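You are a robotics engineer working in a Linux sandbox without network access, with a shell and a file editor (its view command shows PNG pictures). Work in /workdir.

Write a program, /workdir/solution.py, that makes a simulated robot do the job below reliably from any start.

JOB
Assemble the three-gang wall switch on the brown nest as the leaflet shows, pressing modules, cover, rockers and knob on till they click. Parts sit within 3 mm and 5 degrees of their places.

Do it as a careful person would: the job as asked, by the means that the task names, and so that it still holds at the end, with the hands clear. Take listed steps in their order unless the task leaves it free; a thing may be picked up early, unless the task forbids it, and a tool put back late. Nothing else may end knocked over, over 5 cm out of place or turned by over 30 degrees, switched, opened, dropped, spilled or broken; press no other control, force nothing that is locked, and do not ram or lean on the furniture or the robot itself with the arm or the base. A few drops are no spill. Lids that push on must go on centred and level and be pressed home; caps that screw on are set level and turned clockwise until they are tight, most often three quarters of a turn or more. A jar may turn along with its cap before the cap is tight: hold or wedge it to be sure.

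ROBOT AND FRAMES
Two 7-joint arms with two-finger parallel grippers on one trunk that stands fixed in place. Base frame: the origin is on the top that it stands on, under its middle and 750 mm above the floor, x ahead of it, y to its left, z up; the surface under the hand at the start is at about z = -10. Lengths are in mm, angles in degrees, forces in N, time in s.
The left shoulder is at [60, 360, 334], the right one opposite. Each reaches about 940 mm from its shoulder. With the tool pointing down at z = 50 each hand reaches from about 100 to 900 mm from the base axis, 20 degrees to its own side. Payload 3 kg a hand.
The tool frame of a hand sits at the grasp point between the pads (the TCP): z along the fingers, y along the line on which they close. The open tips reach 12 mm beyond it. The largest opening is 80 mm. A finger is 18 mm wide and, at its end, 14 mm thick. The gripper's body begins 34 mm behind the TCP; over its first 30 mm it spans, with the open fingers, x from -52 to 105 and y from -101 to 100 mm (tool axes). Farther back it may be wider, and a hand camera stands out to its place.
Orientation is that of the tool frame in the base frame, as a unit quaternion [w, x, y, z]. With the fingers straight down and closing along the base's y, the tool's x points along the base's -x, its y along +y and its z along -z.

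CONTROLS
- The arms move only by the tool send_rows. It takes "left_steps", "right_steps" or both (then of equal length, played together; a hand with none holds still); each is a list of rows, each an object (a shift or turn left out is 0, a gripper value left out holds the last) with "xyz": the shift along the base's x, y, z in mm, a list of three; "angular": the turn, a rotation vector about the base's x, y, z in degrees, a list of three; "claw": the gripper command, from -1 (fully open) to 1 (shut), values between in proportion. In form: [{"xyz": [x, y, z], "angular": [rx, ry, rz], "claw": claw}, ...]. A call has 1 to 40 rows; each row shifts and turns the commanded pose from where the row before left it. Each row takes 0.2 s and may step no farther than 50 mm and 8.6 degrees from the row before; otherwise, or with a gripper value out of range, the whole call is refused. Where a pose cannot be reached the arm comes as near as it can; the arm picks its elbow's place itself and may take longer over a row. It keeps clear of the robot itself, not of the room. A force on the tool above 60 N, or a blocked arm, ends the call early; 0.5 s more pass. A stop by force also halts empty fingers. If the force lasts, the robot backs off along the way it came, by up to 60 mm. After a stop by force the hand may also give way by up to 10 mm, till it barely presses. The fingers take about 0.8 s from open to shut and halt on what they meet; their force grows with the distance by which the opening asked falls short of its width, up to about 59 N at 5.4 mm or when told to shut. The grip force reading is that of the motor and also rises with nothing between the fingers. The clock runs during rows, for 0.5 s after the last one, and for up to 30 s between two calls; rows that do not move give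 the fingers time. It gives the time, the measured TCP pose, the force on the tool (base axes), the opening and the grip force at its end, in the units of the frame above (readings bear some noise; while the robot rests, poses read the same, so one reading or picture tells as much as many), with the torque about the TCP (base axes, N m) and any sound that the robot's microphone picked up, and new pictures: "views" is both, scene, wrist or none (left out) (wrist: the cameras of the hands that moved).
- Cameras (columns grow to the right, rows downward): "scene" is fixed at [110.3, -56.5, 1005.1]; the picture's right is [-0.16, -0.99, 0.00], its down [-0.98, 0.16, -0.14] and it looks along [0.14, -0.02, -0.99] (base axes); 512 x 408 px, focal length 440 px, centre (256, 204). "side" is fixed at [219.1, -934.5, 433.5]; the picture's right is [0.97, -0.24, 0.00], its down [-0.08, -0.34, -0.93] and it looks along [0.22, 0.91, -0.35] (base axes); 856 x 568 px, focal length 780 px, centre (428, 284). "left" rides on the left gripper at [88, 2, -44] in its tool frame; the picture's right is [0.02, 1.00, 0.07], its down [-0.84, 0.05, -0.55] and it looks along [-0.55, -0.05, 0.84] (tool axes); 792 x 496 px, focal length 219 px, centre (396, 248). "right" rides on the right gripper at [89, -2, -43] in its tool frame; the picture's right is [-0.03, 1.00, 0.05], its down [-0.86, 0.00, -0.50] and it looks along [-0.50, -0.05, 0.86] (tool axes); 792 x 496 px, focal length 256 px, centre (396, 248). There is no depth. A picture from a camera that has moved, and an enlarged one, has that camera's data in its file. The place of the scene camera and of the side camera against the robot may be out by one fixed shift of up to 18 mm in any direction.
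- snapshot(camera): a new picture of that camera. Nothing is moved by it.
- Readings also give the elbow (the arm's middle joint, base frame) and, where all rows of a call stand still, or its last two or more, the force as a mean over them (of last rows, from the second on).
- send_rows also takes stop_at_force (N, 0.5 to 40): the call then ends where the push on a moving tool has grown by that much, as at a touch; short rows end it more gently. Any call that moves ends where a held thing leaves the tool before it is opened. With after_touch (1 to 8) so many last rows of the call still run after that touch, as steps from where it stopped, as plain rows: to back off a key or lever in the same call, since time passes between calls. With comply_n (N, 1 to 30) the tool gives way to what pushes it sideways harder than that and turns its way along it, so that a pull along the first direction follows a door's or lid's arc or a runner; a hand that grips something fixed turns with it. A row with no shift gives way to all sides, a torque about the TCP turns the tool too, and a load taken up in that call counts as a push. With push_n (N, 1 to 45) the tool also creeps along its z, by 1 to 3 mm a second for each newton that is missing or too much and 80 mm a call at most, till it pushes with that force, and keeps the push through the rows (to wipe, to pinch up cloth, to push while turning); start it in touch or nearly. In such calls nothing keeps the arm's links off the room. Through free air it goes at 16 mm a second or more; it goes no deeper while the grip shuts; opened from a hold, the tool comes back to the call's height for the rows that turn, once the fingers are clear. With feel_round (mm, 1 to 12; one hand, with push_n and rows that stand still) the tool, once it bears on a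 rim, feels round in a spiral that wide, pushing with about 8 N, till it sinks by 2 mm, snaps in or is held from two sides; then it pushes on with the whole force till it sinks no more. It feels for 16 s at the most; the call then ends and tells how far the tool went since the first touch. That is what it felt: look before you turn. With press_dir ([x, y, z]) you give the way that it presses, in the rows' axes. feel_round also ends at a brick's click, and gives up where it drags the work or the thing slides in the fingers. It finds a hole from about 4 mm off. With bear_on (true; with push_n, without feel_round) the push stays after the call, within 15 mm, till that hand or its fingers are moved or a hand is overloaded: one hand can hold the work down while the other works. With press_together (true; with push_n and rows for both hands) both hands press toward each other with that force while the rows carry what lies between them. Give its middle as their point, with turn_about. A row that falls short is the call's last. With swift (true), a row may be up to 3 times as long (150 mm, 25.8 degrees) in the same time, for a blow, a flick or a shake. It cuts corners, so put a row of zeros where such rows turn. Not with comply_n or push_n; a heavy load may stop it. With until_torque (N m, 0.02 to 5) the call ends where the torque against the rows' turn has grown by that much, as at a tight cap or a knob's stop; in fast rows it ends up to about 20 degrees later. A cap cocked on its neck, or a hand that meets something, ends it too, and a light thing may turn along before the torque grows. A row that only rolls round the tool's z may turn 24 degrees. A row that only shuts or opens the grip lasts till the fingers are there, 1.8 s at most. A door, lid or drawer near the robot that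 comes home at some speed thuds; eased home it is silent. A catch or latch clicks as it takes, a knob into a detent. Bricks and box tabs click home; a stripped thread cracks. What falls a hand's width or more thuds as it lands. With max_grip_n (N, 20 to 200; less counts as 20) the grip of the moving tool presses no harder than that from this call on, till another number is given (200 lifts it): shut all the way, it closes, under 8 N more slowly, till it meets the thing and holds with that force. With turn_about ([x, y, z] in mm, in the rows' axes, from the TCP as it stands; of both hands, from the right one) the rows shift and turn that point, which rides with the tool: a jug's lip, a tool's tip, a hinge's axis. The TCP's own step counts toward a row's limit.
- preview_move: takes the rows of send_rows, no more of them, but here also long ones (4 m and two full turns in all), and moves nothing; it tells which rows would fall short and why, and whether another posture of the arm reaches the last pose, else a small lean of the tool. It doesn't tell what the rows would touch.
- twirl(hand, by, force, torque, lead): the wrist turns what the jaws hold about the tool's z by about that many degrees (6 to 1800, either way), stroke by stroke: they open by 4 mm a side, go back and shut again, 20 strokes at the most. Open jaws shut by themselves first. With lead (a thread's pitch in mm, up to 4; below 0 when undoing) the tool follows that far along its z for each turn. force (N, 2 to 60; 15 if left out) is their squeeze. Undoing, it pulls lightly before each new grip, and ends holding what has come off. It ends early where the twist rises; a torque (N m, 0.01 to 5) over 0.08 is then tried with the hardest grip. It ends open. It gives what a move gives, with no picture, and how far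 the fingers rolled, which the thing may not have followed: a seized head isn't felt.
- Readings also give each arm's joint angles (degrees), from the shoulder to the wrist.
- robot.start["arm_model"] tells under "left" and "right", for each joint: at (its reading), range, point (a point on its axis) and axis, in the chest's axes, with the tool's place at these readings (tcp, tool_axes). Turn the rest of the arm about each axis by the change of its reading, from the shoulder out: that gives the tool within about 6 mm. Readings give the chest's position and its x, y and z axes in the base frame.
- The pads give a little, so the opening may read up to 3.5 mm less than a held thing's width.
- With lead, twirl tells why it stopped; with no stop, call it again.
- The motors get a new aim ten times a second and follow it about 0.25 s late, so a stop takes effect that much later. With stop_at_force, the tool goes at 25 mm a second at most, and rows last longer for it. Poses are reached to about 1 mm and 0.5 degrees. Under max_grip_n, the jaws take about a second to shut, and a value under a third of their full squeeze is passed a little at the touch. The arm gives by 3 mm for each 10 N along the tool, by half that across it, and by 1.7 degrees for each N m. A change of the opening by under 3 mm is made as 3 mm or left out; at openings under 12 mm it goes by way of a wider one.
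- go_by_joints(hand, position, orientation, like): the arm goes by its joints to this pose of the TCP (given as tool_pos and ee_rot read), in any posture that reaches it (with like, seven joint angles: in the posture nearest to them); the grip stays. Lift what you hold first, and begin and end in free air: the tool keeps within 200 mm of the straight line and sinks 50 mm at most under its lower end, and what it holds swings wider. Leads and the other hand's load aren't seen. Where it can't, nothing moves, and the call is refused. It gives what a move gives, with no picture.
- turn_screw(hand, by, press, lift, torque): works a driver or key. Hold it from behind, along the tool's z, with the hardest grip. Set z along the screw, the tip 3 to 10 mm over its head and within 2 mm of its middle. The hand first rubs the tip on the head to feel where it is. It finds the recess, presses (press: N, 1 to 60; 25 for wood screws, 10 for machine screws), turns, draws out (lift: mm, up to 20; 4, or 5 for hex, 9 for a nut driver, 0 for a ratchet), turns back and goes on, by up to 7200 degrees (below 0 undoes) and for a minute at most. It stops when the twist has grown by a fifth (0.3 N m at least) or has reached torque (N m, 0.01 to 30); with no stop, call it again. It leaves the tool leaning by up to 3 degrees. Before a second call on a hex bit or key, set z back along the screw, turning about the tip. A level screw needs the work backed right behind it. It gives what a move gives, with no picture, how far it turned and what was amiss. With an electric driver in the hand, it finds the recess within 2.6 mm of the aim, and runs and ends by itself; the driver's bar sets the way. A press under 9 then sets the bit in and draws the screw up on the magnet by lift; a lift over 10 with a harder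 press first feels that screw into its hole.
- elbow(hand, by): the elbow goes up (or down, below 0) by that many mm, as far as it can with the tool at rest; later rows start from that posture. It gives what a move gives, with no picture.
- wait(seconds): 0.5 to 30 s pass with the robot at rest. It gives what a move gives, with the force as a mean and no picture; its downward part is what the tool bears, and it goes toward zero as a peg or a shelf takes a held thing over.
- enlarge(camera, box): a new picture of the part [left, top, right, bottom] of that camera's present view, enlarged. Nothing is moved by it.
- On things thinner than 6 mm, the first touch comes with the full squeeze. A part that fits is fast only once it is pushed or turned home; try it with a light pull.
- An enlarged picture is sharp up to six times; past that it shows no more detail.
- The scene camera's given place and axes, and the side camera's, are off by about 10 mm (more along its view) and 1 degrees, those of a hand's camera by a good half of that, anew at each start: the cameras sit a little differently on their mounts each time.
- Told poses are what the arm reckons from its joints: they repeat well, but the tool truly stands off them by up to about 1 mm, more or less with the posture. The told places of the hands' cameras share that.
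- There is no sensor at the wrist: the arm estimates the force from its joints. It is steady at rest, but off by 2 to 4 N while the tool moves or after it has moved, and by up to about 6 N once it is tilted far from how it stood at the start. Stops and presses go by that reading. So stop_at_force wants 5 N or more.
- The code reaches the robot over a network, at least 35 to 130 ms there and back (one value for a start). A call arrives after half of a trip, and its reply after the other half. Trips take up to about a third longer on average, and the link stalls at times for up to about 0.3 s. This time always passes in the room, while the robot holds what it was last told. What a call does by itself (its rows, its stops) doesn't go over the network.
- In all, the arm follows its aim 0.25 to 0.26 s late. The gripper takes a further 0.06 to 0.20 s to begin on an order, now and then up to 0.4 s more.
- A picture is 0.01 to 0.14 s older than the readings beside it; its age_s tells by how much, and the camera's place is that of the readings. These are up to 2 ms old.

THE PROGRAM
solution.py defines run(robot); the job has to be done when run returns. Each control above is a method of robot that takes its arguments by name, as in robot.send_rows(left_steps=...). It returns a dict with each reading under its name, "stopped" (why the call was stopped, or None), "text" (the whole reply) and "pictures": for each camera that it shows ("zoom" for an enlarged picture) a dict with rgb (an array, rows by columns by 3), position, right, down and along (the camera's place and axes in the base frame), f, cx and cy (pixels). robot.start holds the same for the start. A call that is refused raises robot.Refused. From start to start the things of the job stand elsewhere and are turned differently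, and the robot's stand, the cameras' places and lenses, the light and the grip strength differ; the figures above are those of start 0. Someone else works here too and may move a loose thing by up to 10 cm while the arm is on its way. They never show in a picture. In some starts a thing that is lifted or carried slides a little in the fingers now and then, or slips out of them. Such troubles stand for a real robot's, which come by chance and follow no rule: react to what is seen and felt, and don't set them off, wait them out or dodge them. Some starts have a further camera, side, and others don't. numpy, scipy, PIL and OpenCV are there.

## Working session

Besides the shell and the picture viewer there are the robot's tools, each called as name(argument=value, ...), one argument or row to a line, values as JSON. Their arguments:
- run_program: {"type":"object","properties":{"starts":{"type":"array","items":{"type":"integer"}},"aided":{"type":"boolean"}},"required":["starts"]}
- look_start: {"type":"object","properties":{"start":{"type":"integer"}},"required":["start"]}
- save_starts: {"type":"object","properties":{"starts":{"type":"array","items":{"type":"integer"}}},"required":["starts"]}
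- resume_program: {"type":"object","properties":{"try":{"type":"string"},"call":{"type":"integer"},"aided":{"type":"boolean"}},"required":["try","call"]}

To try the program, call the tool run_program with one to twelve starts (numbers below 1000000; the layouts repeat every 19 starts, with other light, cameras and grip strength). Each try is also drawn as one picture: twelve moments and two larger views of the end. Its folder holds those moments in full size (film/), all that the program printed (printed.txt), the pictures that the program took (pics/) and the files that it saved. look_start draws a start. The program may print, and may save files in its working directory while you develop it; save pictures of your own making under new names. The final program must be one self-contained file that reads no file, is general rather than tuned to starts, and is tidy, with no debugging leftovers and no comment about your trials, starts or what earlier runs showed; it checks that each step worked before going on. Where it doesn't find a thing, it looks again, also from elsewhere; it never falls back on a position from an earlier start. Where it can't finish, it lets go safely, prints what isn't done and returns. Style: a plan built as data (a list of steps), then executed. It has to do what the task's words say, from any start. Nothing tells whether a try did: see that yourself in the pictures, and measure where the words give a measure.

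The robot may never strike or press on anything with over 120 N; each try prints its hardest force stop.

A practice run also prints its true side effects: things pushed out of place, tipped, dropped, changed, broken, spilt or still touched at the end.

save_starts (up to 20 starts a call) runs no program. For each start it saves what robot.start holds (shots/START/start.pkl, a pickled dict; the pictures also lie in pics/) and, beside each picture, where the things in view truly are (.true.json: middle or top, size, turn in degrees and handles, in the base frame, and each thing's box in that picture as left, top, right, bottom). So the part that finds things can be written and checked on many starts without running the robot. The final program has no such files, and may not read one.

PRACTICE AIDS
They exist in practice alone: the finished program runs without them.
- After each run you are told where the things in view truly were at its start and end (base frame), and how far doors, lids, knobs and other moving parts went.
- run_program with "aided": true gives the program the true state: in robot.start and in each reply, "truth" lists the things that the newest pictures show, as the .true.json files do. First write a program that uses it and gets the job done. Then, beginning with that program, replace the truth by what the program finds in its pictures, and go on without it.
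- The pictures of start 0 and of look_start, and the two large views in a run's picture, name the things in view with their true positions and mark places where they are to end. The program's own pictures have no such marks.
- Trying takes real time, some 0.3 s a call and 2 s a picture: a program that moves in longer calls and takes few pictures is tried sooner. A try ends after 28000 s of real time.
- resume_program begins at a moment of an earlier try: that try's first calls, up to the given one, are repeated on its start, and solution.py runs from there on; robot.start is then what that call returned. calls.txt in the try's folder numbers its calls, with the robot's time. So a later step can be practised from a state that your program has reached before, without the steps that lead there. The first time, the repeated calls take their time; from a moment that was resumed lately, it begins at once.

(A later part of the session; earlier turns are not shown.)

View /workdir/v/a.png

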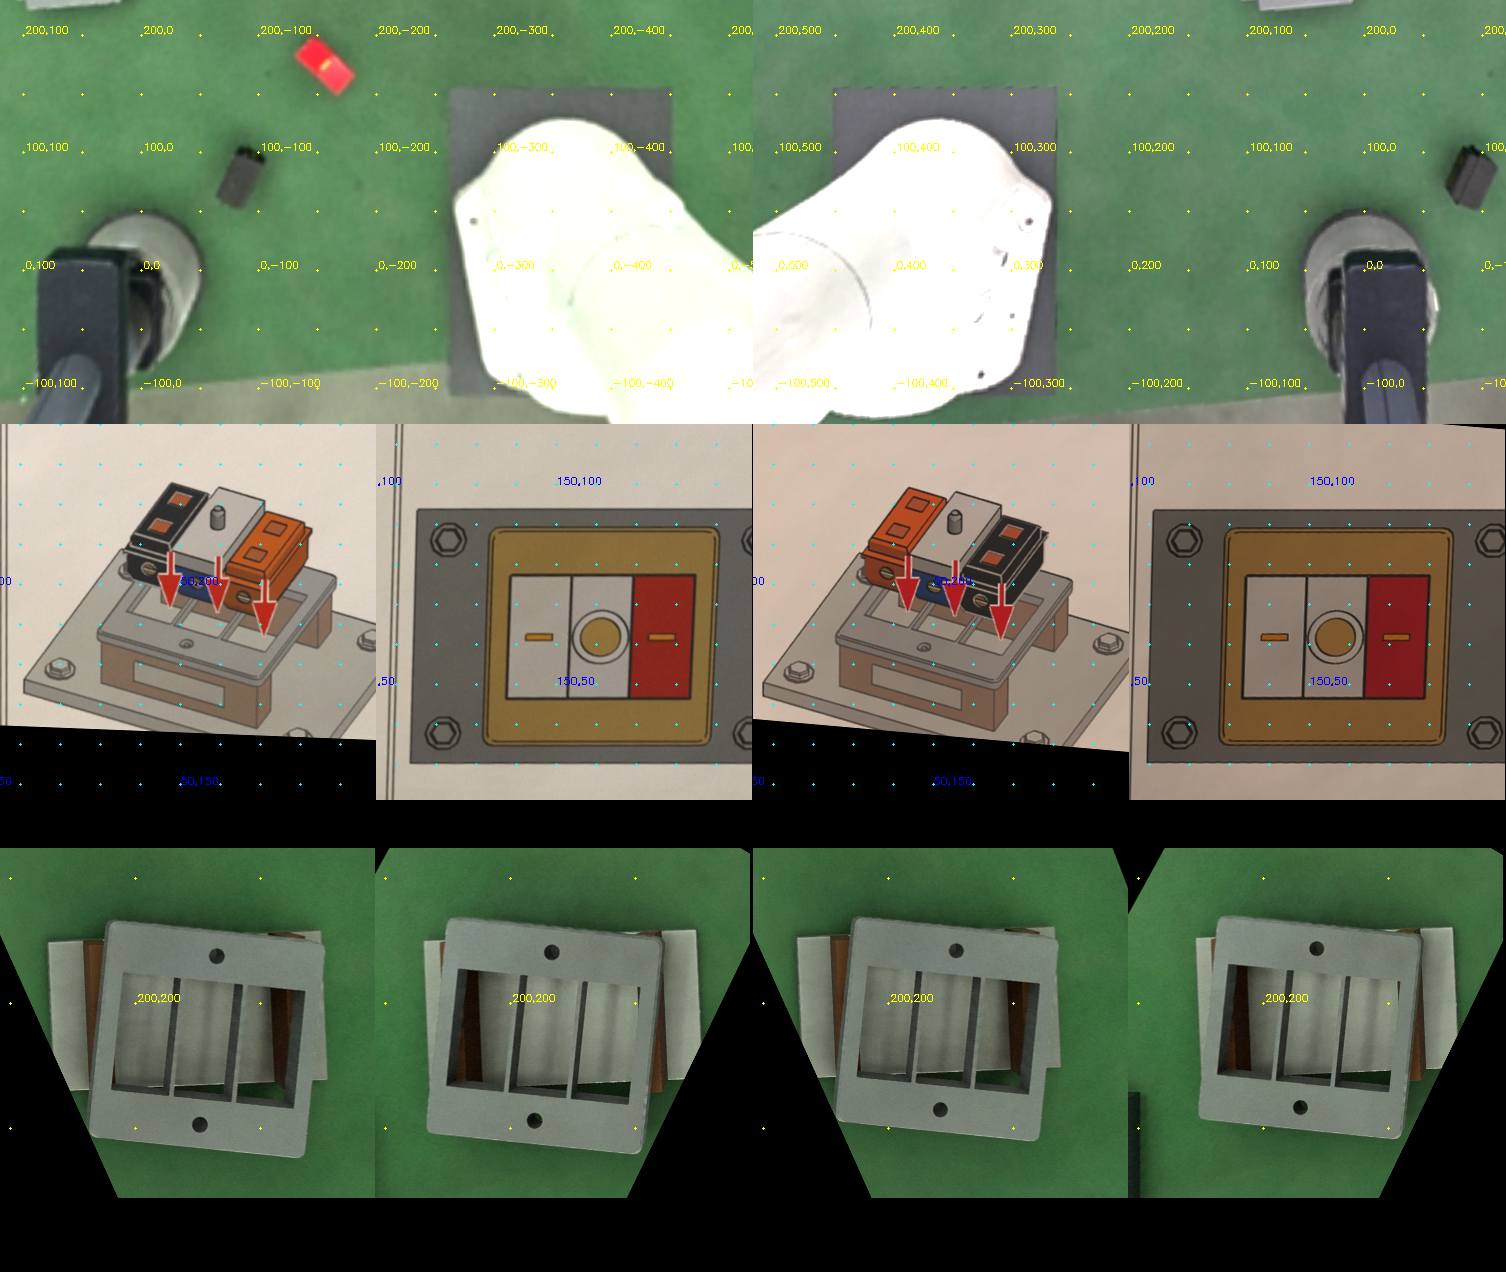

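```bash
cd /workdir && ls -la . src runs | head -100 && wc -l src/*.py *.py
```

```text
.:
total 104
drwxr-xr-x  8 agent agent 4096 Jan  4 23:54 .
drwxr-xr-x 22 root  root  4096 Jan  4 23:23 ..
-rw-r--r--  1 agent agent 3615 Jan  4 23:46 dev.py
-rw-r--r--  1 agent agent 2886 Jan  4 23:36 devlib.py
-rw-r--r--  1 agent agent  970 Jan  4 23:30 exp1.py
-rw-r--r--  1 agent agent 2066 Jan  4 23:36 exp2.py
-rw-r--r--  1 agent agent 1173 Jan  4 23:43 exp3.py
-rw-r--r--  1 agent agent 2358 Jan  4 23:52 exp4.py
-rw-r--r--  1 agent agent  969 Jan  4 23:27 mont.py
drwxr-xr-x  2 agent agent 4096 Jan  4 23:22 pics
-rw-r--r--  1 agent agent 3805 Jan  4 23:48 pm.py
drwxr-xr-x 20 agent agent 4096 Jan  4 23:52 runs
drwxr-xr-x 21 agent agent 4096 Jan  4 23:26 shots
-rw-r--r--  1 agent agent 5244 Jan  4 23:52 solution.py
drwxr-xr-x  2 agent agent 4096 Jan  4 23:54 src
drwxr-xr-x  3 agent agent 4096 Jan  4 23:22 start0
-rw-r--r--  1 agent agent 1799 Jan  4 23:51 t_col.py
-rw-r--r--  1 agent agent 1951 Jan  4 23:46 t_finger.py
-rw-r--r--  1 agent agent  826 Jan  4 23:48 t_finger2.py
-rw-r--r--  1 agent agent 1485 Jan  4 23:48 t_parts.py
-rw-r--r--  1 agent agent 1520 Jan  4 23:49 t_parts2.py
-rw-r--r--  1 agent agent 1594 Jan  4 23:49 t_parts3.py
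-rw-r--r--  1 agent agent  546 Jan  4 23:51 t_parts4.py
-rw-r--r--  1 agent agent 2325 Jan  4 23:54 t_static.py
drwxr-xr-x  2 agent agent 4096 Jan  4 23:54 v

runs:
total 80
drwxr-xr-x 20 agent agent 4096 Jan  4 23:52 .
drwxr-xr-x  8 agent agent 4096 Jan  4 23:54 ..
drwxr-xr-x  4 agent agent 4096 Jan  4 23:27 002_start0
drwxr-xr-x  4 agent agent 4096 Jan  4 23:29 003_start0
drwxr-xr-x  4 agent agent 4096 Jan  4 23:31 004_start0
drwxr-xr-x  4 agent agent 4096 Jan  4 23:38 005_start0
drwxr-xr-x  4 agent agent 4096 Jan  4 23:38 005_start10
drwxr-xr-x  4 agent agent 4096 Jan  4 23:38 005_start15
drwxr-xr-x  4 agent agent 4096 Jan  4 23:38 005_start4
drwxr-xr-x  4 agent agent 4096 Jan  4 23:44 006_start1
drwxr-xr-x  4 agent agent 4096 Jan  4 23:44 006_start10
drwxr-xr-x  4 agent agent 4096 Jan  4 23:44 006_start11
drwxr-xr-x  4 agent agent 4096 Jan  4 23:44 006_start14
drwxr-xr-x  4 agent agent 4096 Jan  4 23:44 006_start19
drwxr-xr-x  4 agent agent 4096 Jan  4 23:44 006_start2
drwxr-xr-x  4 agent agent 4096 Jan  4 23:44 006_start29
drwxr-xr-x  4 agent agent 4096 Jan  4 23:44 006_start3
drwxr-xr-x  4 agent agent 4096 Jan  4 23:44 006_start5
drwxr-xr-x  4 agent agent 4096 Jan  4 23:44 006_start6
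drwxr-xr-x  4 agent agent 4096 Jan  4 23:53 007_start0

src:
total 32
drwxr-xr-x 2 agent agent 4096 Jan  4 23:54 .
drwxr-xr-x 8 agent agent 4096 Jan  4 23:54 ..
-rw-r--r-- 1 agent agent 6102 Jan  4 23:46 a_geom.py
-rw-r--r-- 1 agent agent 3320 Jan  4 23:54 b_shapes.py
-rw-r--r-- 1 agent agent 8804 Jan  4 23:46 c_fit.py
  164 src/a_geom.py
   73 src/b_shapes.py
  168 src/c_fit.py
   62 dev.py
   52 devlib.py
   26 exp1.py
   45 exp2.py
   31 exp3.py
   37 exp4.py
   18 mont.py
   47 pm.py
   89 solution.py
   32 t_col.py
   35 t_finger.py
   19 t_finger2.py
   26 t_parts.py
   34 t_parts2.py
   23 t_parts3.py
    5 t_parts4.py
   37 t_static.py
 1023 total
```

```bash
cd /workdir && cat src/a_geom.py src/b_shapes.py src/c_fit.py
```

```text
"""Assembles the three-gang wall switch on its nest, as the leaflet shows.

Lengths are in mm, angles in degrees, forces in N. A pose is a 4 x 4 matrix.
"""
import itertools
from dataclasses import dataclass, field
from functools import cached_property, lru_cache

import cv2
import numpy as np
from scipy import ndimage
from scipy.spatial import ConvexHull
from scipy.spatial.transform import Rotation

# ----------------------------------------------------------------------------------------------
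# Poses and solids
# ----------------------------------------------------------------------------------------------


def shift(x=0.0, y=0.0, z=0.0):
    pose = np.eye(4)
    pose[:3, 3] = x, y, z
    return pose


def turn(x=0.0, y=0.0, z=0.0):
    """The pose that turns by this rotation vector."""
    pose = np.eye(4)
    pose[:3, :3] = cv2.Rodrigues(np.radians([x, y, z]))[0]
    return pose


def grow(factor):
    return np.diag([factor, factor, factor, 1.0])


inv = np.linalg.inv


def apply(pose, points):
    return np.asarray(points, float) @ pose[:3, :3].T + pose[:3, 3]


def norm(vectors):
    return np.linalg.norm(vectors, axis=-1)


def turn_between(a, b):
    """The rotation vector, in base axes, that turns pose a into pose b."""
    return Rotation.from_matrix(b[:3, :3] @ a[:3, :3].T).as_rotvec(degrees=True)


def blend(a, b, share):
    pose = turn(*(share * turn_between(a, b))) @ a
    pose[:3, 3] = a[:3, 3] + share * (b[:3, 3] - a[:3, 3])
    return pose


def nudge(pose, by):
    """The pose shifted by by[:3], turned in place by by[3:6] and grown by by[6] percent."""
    moved = turn(*by[3:6]) @ pose @ grow(1 + by[6] / 100)
    moved[:3, 3] = pose[:3, 3] + by[:3]
    return moved


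def heading(vector):
    return np.degrees(np.arctan2(vector[1], vector[0]))


class Convex:
    """The convex hull of some points, with its face planes and its edges."""

    def __init__(self, points, colour=None):
        self.points, self.colour = np.array(points, float), colour
        hull = ConvexHull(self.points)
        self.planes = np.unique(hull.equations.round(5), axis=0)
        self.edges = []
        for face, neighbours in enumerate(hull.neighbors):
            for corner, other in enumerate(neighbours):
                normals = hull.equations[[face, other], :3]
                if face < other and normals[0] @ normals[1] < 0.998:
                    self.edges.append((np.delete(hull.simplices[face], corner), normals))

    def span(self, origin, rays, swell=0.0):
        """Where rays from one origin enter and leave, in units of their length."""
        rate = self.planes[:, :3] @ rays.T
        rate[np.abs(rate) < 1e-9] = 1e-9
        at = -(self.planes[:, :3] @ origin + self.planes[:, 3] - swell)[:, None] / rate
        return np.where(rate < 0, at, 0).max(0), np.where(rate > 0, at, np.inf).min(0)

    def distance(self, points):
        """A lower bound of the points' distance; negative inside."""
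        return (points @ self.planes[:, :3].T + self.planes[:, 3]).max(-1)


class Shape:
    """A union of convex solids, less some convex holes."""

    def __init__(self, solids, holes=(), spacing=1.5):
        self.solids, self.holes, self.spacing = list(solids), list(holes), spacing
        self.points = np.vstack([solid.points for solid in self.solids])
        self.low, self.high = self.points.min(0), self.points.max(0)
        self.middle = (self.low + self.high) / 2
        self.radius = norm(self.points - self.middle).max()

    def moved(self, pose):
        def each(bodies):
            return [Convex(apply(pose, body.points), body.colour) for body in bodies]
        return Shape(each(self.solids), each(self.holes), self.spacing)

    def cast(self, origin, rays):
        """For each ray, where it first meets the shape (inf if never) and which solid that is."""
        gaps = [hole.span(origin, rays, 0.01) for hole in self.holes]
        hits = []
        for solid in self.solids:
            enter, leave = solid.span(origin, rays)
            for begin, end in gaps * 2:
                enter = np.where((begin <= enter) & (enter < end), end, enter)
            hits.append(np.where(enter < leave, enter, np.inf))
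        return np.min(hits, 0), np.argmin(hits, 0)

    @cached_property
    def edge_samples(self):
        """Points along all edges, with the edge's direction and the normals of its two faces."""
        points, tangents, normals = [], [], []
        for body in self.solids + self.holes:
            for ends, pair in body.edges:
                a, b = body.points[ends]
                length = norm(b - a)
                count = int(length / self.spacing + 0.6)
                for share in (np.arange(count) + 0.5) / max(count, 1):
                    points.append(a + share * (b - a))
                    tangents.append((b - a) / length)
                    normals.append(pair)
        points = np.array(points)
        real = np.ones(len(points), bool)
        for hole in self.holes:
            real &= hole.distance(points) > -0.02
        return points[real], np.array(tangents)[real], np.array(normals)[real]


def outline(width, length, z, radius=0.0, at=(0, 0), steps=4):
    """The corners of a level rectangle, rounded if a radius is given."""
    points = []
    for sx, sy in itertools.product((-1, 1), repeat=2):
        for angle in np.linspace(0, np.pi / 2, steps + 1) if radius else [0]:
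            points.append([at[0] + sx * (width / 2 - radius + radius * np.cos(angle)),
                           at[1] + sy * (length / 2 - radius + radius * np.sin(angle)), z])
    return points


def circle(diameter, z, at=(0, 0), steps=16):
    angles = np.arange(steps) * 2 * np.pi / steps
    return [[at[0] + diameter / 2 * np.cos(a), at[1] + diameter / 2 * np.sin(a), z] for a in angles]


def block(width, length, low, high, radius=0.0, at=(0, 0)):
    return outline(width, length, low, radius, at) + outline(width, length, high, radius, at)


def rod(diameter, low, high, at=(0, 0), steps=16):
    return circle(diameter, low, at, steps) + circle(diameter, high, at, steps)


# ----------------------------------------------------------------------------------------------
# What the things look like, at their nominal size
# Seen from the nest's label, x points to the right, y away and z up.
# ----------------------------------------------------------------------------------------------

BAR_TOP, GRID_TOP, SLOT_PITCH = 33.4, 38.2, 22.9


def finger_shape():
    """The finger on the tool's +y side, at an opening of zero."""
    def layer(half_width, inner, outer):
        corner = [(half_width - 4.12 * (1 - np.cos(a)), 11.94 - 4.12 * (1 - np.sin(a)))
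                  for a in np.linspace(0, np.pi / 2, 5)]
        return [[side * x, y, z] for x, z in corner + [(half_width, -5.53)]
                for side in (-1, 1) for y in (inner, outer)]
    shank = [[side * x, y, z] for side in (-1, 1) for x, y, z in
             ((9.03, 7.99, -6), (9.03, 15.6, -6), (10.37, 18.24, -24), (10.37, 26.11, -24))]
    vee = ((-2.28, -0.03), (2.28, -0.03), (0, 1.51))
    grooves = [Convex([[u, y, z] for u, y in vee for z in (-5.53, 11.94)]),
               Convex([[x, y, 3.3 + u] for u, y in vee for x in (-8.71, 8.71)])]
    return Shape([Convex(layer(8.71, -0.03, 9.46), "black"), Convex(layer(8.77, 9.46, 14.36), "white"),
                  Convex(shank, "white")], grooves, 1.0)


def nest_shape():
    solids = [Convex(block(139.2, 99.6, 1, 7) + block(137.2, 97.6, 0, 8), "steel"),
              Convex(block(44.4, 1, 13.9, 26.2, at=(0, -37.25)), "white")]
    solids += [Convex(block(74.9, 13.55, 8, BAR_TOP, at=(0, y)), "brown") for y in (-30.87, 30.87)]
    return Shape(solids, spacing=2.5)


def grid_shape():
    slots = [Convex(block(21.55, 43.55, 0, 4.8, at=(k * SLOT_PITCH, 0))) for k in (-1, 0, 1)]
    bores = [Convex(rod(5.9, 0, 4.8, (0, y), 12)) for y in (-30.87, 30.87)]
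    return Shape([Convex(block(79.7, 79.7, 0, 4.8, 3.1), "grey")], slots + bores, 2.5)


def module_solids(colour):
    return [Convex(outline(17.6, 38.45, -18.2) + block(21.2, 42.8, -13.2, 0), colour),
            Convex(block(21.9, 47.7, 0, 1.7), colour)]


def switch_shape(colour, mark):
    head = Convex(block(18.9, 39.95, 1.7, 7.35) + outline(17, 37.8, 8.75), colour)
    marks = [Convex(block(8, 8, 8.2, 8.8, at=(0, y)), mark) for y in (-10, 10)]
    return Shape(module_solids(colour) + [head] + marks)


def dimmer_shape():
    return Shape(module_solids("blue") + [Convex(block(21.7, 47.45, 1.7, 9.7), "white"),
                                          Convex(rod(6.05, 9.7, 17.8) + circle(3.5, 19.75), "steel")])


def rocker_shape(colour):
    halves = [Convex([[x, side * y, z] for x in (-11.25, 11.25)
                      for y, z in ((-4, 0.3), (-4, 6.8), (0, 0), (23.9, 0), (23.9, 8.85))], colour)
              for side in (-1, 1)]
    return Shape(halves + [Convex(block(9.7, 2.5, 6.8, 7.35), "amber")], [Convex(block(19.5, 40.6, 0, 5))])


def knob_shape():
    body = Convex(rod(21.05, 0, 12.8, steps=32) + circle(19.1, 14, steps=32), "white")
    return Shape([body, Convex(rod(15.05, 13, 14.05, steps=32), "tan")], [Convex(rod(6.4, 0, 9))])


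def cover_shape():
    body = Convex(block(86, 86, 0, 9.35, 4.3) + outline(82.7, 82.7, 11, 4), "tan")
    return Shape([body], [Convex(block(69.15, 48.85, 3.9, 11)), Convex(block(80.6, 80.6, 0, 3.9, 3))], 2.5)


FINGER = finger_shape()


# ----------------------------------------------------------------------------------------------
# Fitting shapes to pictures
# ----------------------------------------------------------------------------------------------


class View:
    """A picture with its camera's pose (x right, y down, z ahead) and what hides parts of it."""

    def __init__(self, rgb, pose, focal, centre, screens=()):
        self.rgb, self.pose, self.focal = rgb, pose, focal
        self.centre, self.screens = np.array(centre, float), list(screens)
        self.size = np.array(rgb.shape[1::-1])
        self.slopes = {}

    def project(self, points):
        seen = apply(inv(self.pose), points)
        return self.centre + self.focal * seen[..., :2] / np.maximum(seen[..., 2:], 1e-3)

    def rays(self, pixels):
        flat = (np.asarray(pixels, float) - self.centre) / self.focal
        return np.concatenate([flat, np.ones_like(flat[..., :1])], -1) @ self.pose[:3, :3].T

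    def on_level(self, pixels, z):
        rays = self.rays(pixels)
        return self.pose[:3, 3] + rays * (z - self.pose[2, 3]) / np.minimum(rays[..., 2:], -1e-3)

    def pixels_per_mm(self, point):
        return self.focal / max(apply(inv(self.pose), point)[2], 1.0)

    def contains(self, pixels, margin=0):
        return np.all((pixels >= margin) & (pixels <= self.size - 1 - margin), -1)

    def hidden(self, points, screens):
        covered = np.zeros(len(points), bool)
        for shape, pose in screens:
            origin = apply(inv(pose), self.pose[:3, 3])
            rays = apply(inv(pose), points) - origin
            near = norm(np.cross(rays, shape.middle - origin)) < shape.radius * norm(rays)
            if near.any():
                covered[near] |= shape.cast(origin, rays[near])[0] < 1 - 0.3 / norm(rays[near])
        return covered

    def slope(self, blur):
        """The colour steps along the picture's columns and rows, at this blur in pixels."""
        if blur not in self.slopes:
            tone = np.log(cv2.GaussianBlur(self.rgb.astype(np.float32), (0, 0), 0.7) + 20)
            tone = cv2.GaussianBlur(tone, (0, 0), blur)
            gain = np.hypot(blur, 1.0) * 2.5 / 8
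            self.slopes[blur] = [gain * cv2.Sobel(tone, cv2.CV_32F, *axis) for axis in ((1, 0), (0, 1))]
        return self.slopes[blur]


def sample(image, pixels):
    pixels = pixels.astype(np.float32)
    return cv2.remap(image, pixels[..., 0], pixels[..., 1], cv2.INTER_LINEAR)


class EdgeProbe:
    """The edges that one view shows across the visible edges of a shape at a supposed pose."""

    def __init__(self, view, shape, pose, reach, grain):
        self.view = view
        points, tangents, normals = shape.edge_samples
        facing = np.einsum("nij,nj->ni", normals, apply(inv(pose), view.pose[:3, 3]) - points) > 0
        rim = facing[:, 0] != facing[:, 1]
        bend = np.einsum("ni,ni->n", normals[:, 0], normals[:, 1])
        world = apply(pose, points)
        use = (rim | (bend < 0.9)) & view.contains(view.project(world), 4)
        use[use] = ~view.hidden(world[use], [(shape, pose)] + view.screens)
        self.index = np.flatnonzero(use)
        self.points, self.weight = points[use], np.where(rim, 1.0, 0.5)[use]
        if not use.any():
            return
        self.pixels = view.project(world[use])
        along = view.project(apply(pose, self.points + 0.1 * tangents[use])) - self.pixels
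        self.scale = view.pixels_per_mm(apply(pose, shape.middle))
        self.weight *= np.clip(norm(along) / (0.1 * self.scale), 0.05, 1)
        along /= norm(along)[:, None] + 1e-9
        self.across = along[:, ::-1] * [1, -1]
        blur = max(0.7, round(2 * grain * self.scale) / 2)
        pace = max(0.5, blur / 2)
        count = int(reach * self.scale / pace) + 3
        self.pace = pace / self.scale
        self.offsets = np.arange(-count, count + 1) * self.pace
        line = self.pixels[:, None] + self.scale * self.offsets[:, None] * self.across[:, None]
        taps = np.linspace(-0.4, 0.4, 5) * shape.spacing * self.scale
        dx, dy = (np.mean([sample(image, line + tap * along[:, None]) for tap in taps], 0)
                  for image in view.slope(blur))
        step, skew = (norm(dx * way[:, None, :1] + dy * way[:, None, 1:]) for way in (self.across, along))
        before, after = np.roll(step, 1, 1), np.roll(step, -1, 1)
        peak = (step > before) & (step >= after)
        peak[:, [0, -1]] = False
        strength = step ** 2 / (step ** 2 + 0.12 ** 2) * np.clip(1 - 4 * (skew / (step + 1e-6)) ** 2, 0, 1)
        self.strength = np.where(peak, strength, 0)
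        bow = np.minimum(before - 2 * step + after, -1e-6)
        self.places = self.offsets + self.pace * np.clip((before - after) / (2 * bow), -0.5, 0.5)

    def moves(self, pose):
        """How far each sample moves across its edge if the shape has this pose."""
        pixels = self.view.project(apply(pose, self.points))
        return np.einsum("ni,ni->n", pixels - self.pixels, self.across) / self.scale

    def support(self, width):
        """For each sample and offset, how near and how clear the next edge is."""
        taps = np.arange(-int(3 * width / self.pace), int(3 * width / self.pace) + 1) * self.pace
        return np.exp(ndimage.grey_dilation(np.log(self.strength + 1e-3), mode="nearest",
                                            structure=-0.5 * (taps[None] / width) ** 2))

    def nearest(self, moves, width):
        """The likeliest edge for each sample: its offset and its support."""
        support = self.strength * np.exp(-0.5 * ((self.places - moves[:, None]) / width) ** 2)
        best = (np.arange(len(moves)), support.argmax(1))
        return self.places[best], support[best]


def align(sights, spread, reach):
    """Finds the small correction that best lays shapes' edges onto the edges in pictures.

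    sights: (view, shape, function from the correction to the shape's pose) for each shape seen.
    spread: how large each entry of the correction may be; reach: how far edges may be off, in mm.
    Returns the correction and the share of the edges that the pictures bear out.
    """
    spread = np.array(spread, float)
    free = np.flatnonzero(spread)
    value, quality = np.zeros(len(spread)), 0.0
    random = np.random.default_rng(0)
    for stage, span in enumerate((reach, max(reach / 3, 1.0), 1.0)):
        probes, slopes = [], []
        for view, shape, pose_at in sights:
            probe = EdgeProbe(view, shape, pose_at(value), span, min(span / 8, 0.1 + span / 25))
            if len(probe.points):
                probes.append(probe)
                slopes.append(np.stack([100 * probe.moves(pose_at(value + 0.01 * spread * unit))
                                        for unit in np.eye(len(spread))[free]], 1))
        if not probes:
            return value, 0.0
        slope, weight = np.vstack(slopes), np.concatenate([probe.weight for probe in probes])
        fine = max(0.2, 0.8 / max(probe.scale for probe in probes))
        change = np.zeros(len(free))
        if stage == 0:
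            tries = np.vstack([change, random.uniform(-1, 1, (4000, len(free)))])
            for width, scatter in ((span / 5, 0.25), (span / 7, 0.15), (span / 10, 0.08), (span / 14, 0)):
                score = np.zeros(len(tries))
                for probe, part in zip(probes, slopes):
                    support = probe.support(max(width, fine)) * probe.weight[:, None]
                    support[:, [0, -1]] = 0
                    cell = ((part @ tries.T - probe.offsets[0]) / probe.pace + 0.5).astype(int)
                    score += np.take_along_axis(support, cell.clip(0, support.shape[1] - 1), 1).sum(0)
                best = tries[np.argsort(-score)[:30]]
                change = best[0]
                tries = np.vstack([best, np.repeat(best, 50, 0) + random.normal(0, scatter, (1500, len(free)))])
        for width in np.geomspace(max(span / 8, 1.5 * fine), max(span / 16, fine), 6):
            found = [probe.nearest(part @ change, width) for probe, part in zip(probes, slopes)]
            places, support = (np.concatenate(column) for column in zip(*found))
            trust = slope.T * (weight * support / (4 * width ** 2))
            change = np.linalg.solve(trust @ slope + np.eye(len(free)),
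                                     trust @ places - value[free] / spread[free])
            quality = weight @ support / weight.sum()
        value[free] += change * spread[free]
    return value, quality


def fit_pose(views, shape, pose, spread, reach):
    """The pose near the given one at which the views show the shape, and how well they do."""
    value, quality = align([(view, shape, lambda by: nudge(pose, by)) for view in views], spread, reach)
    return nudge(pose, value), quality
```

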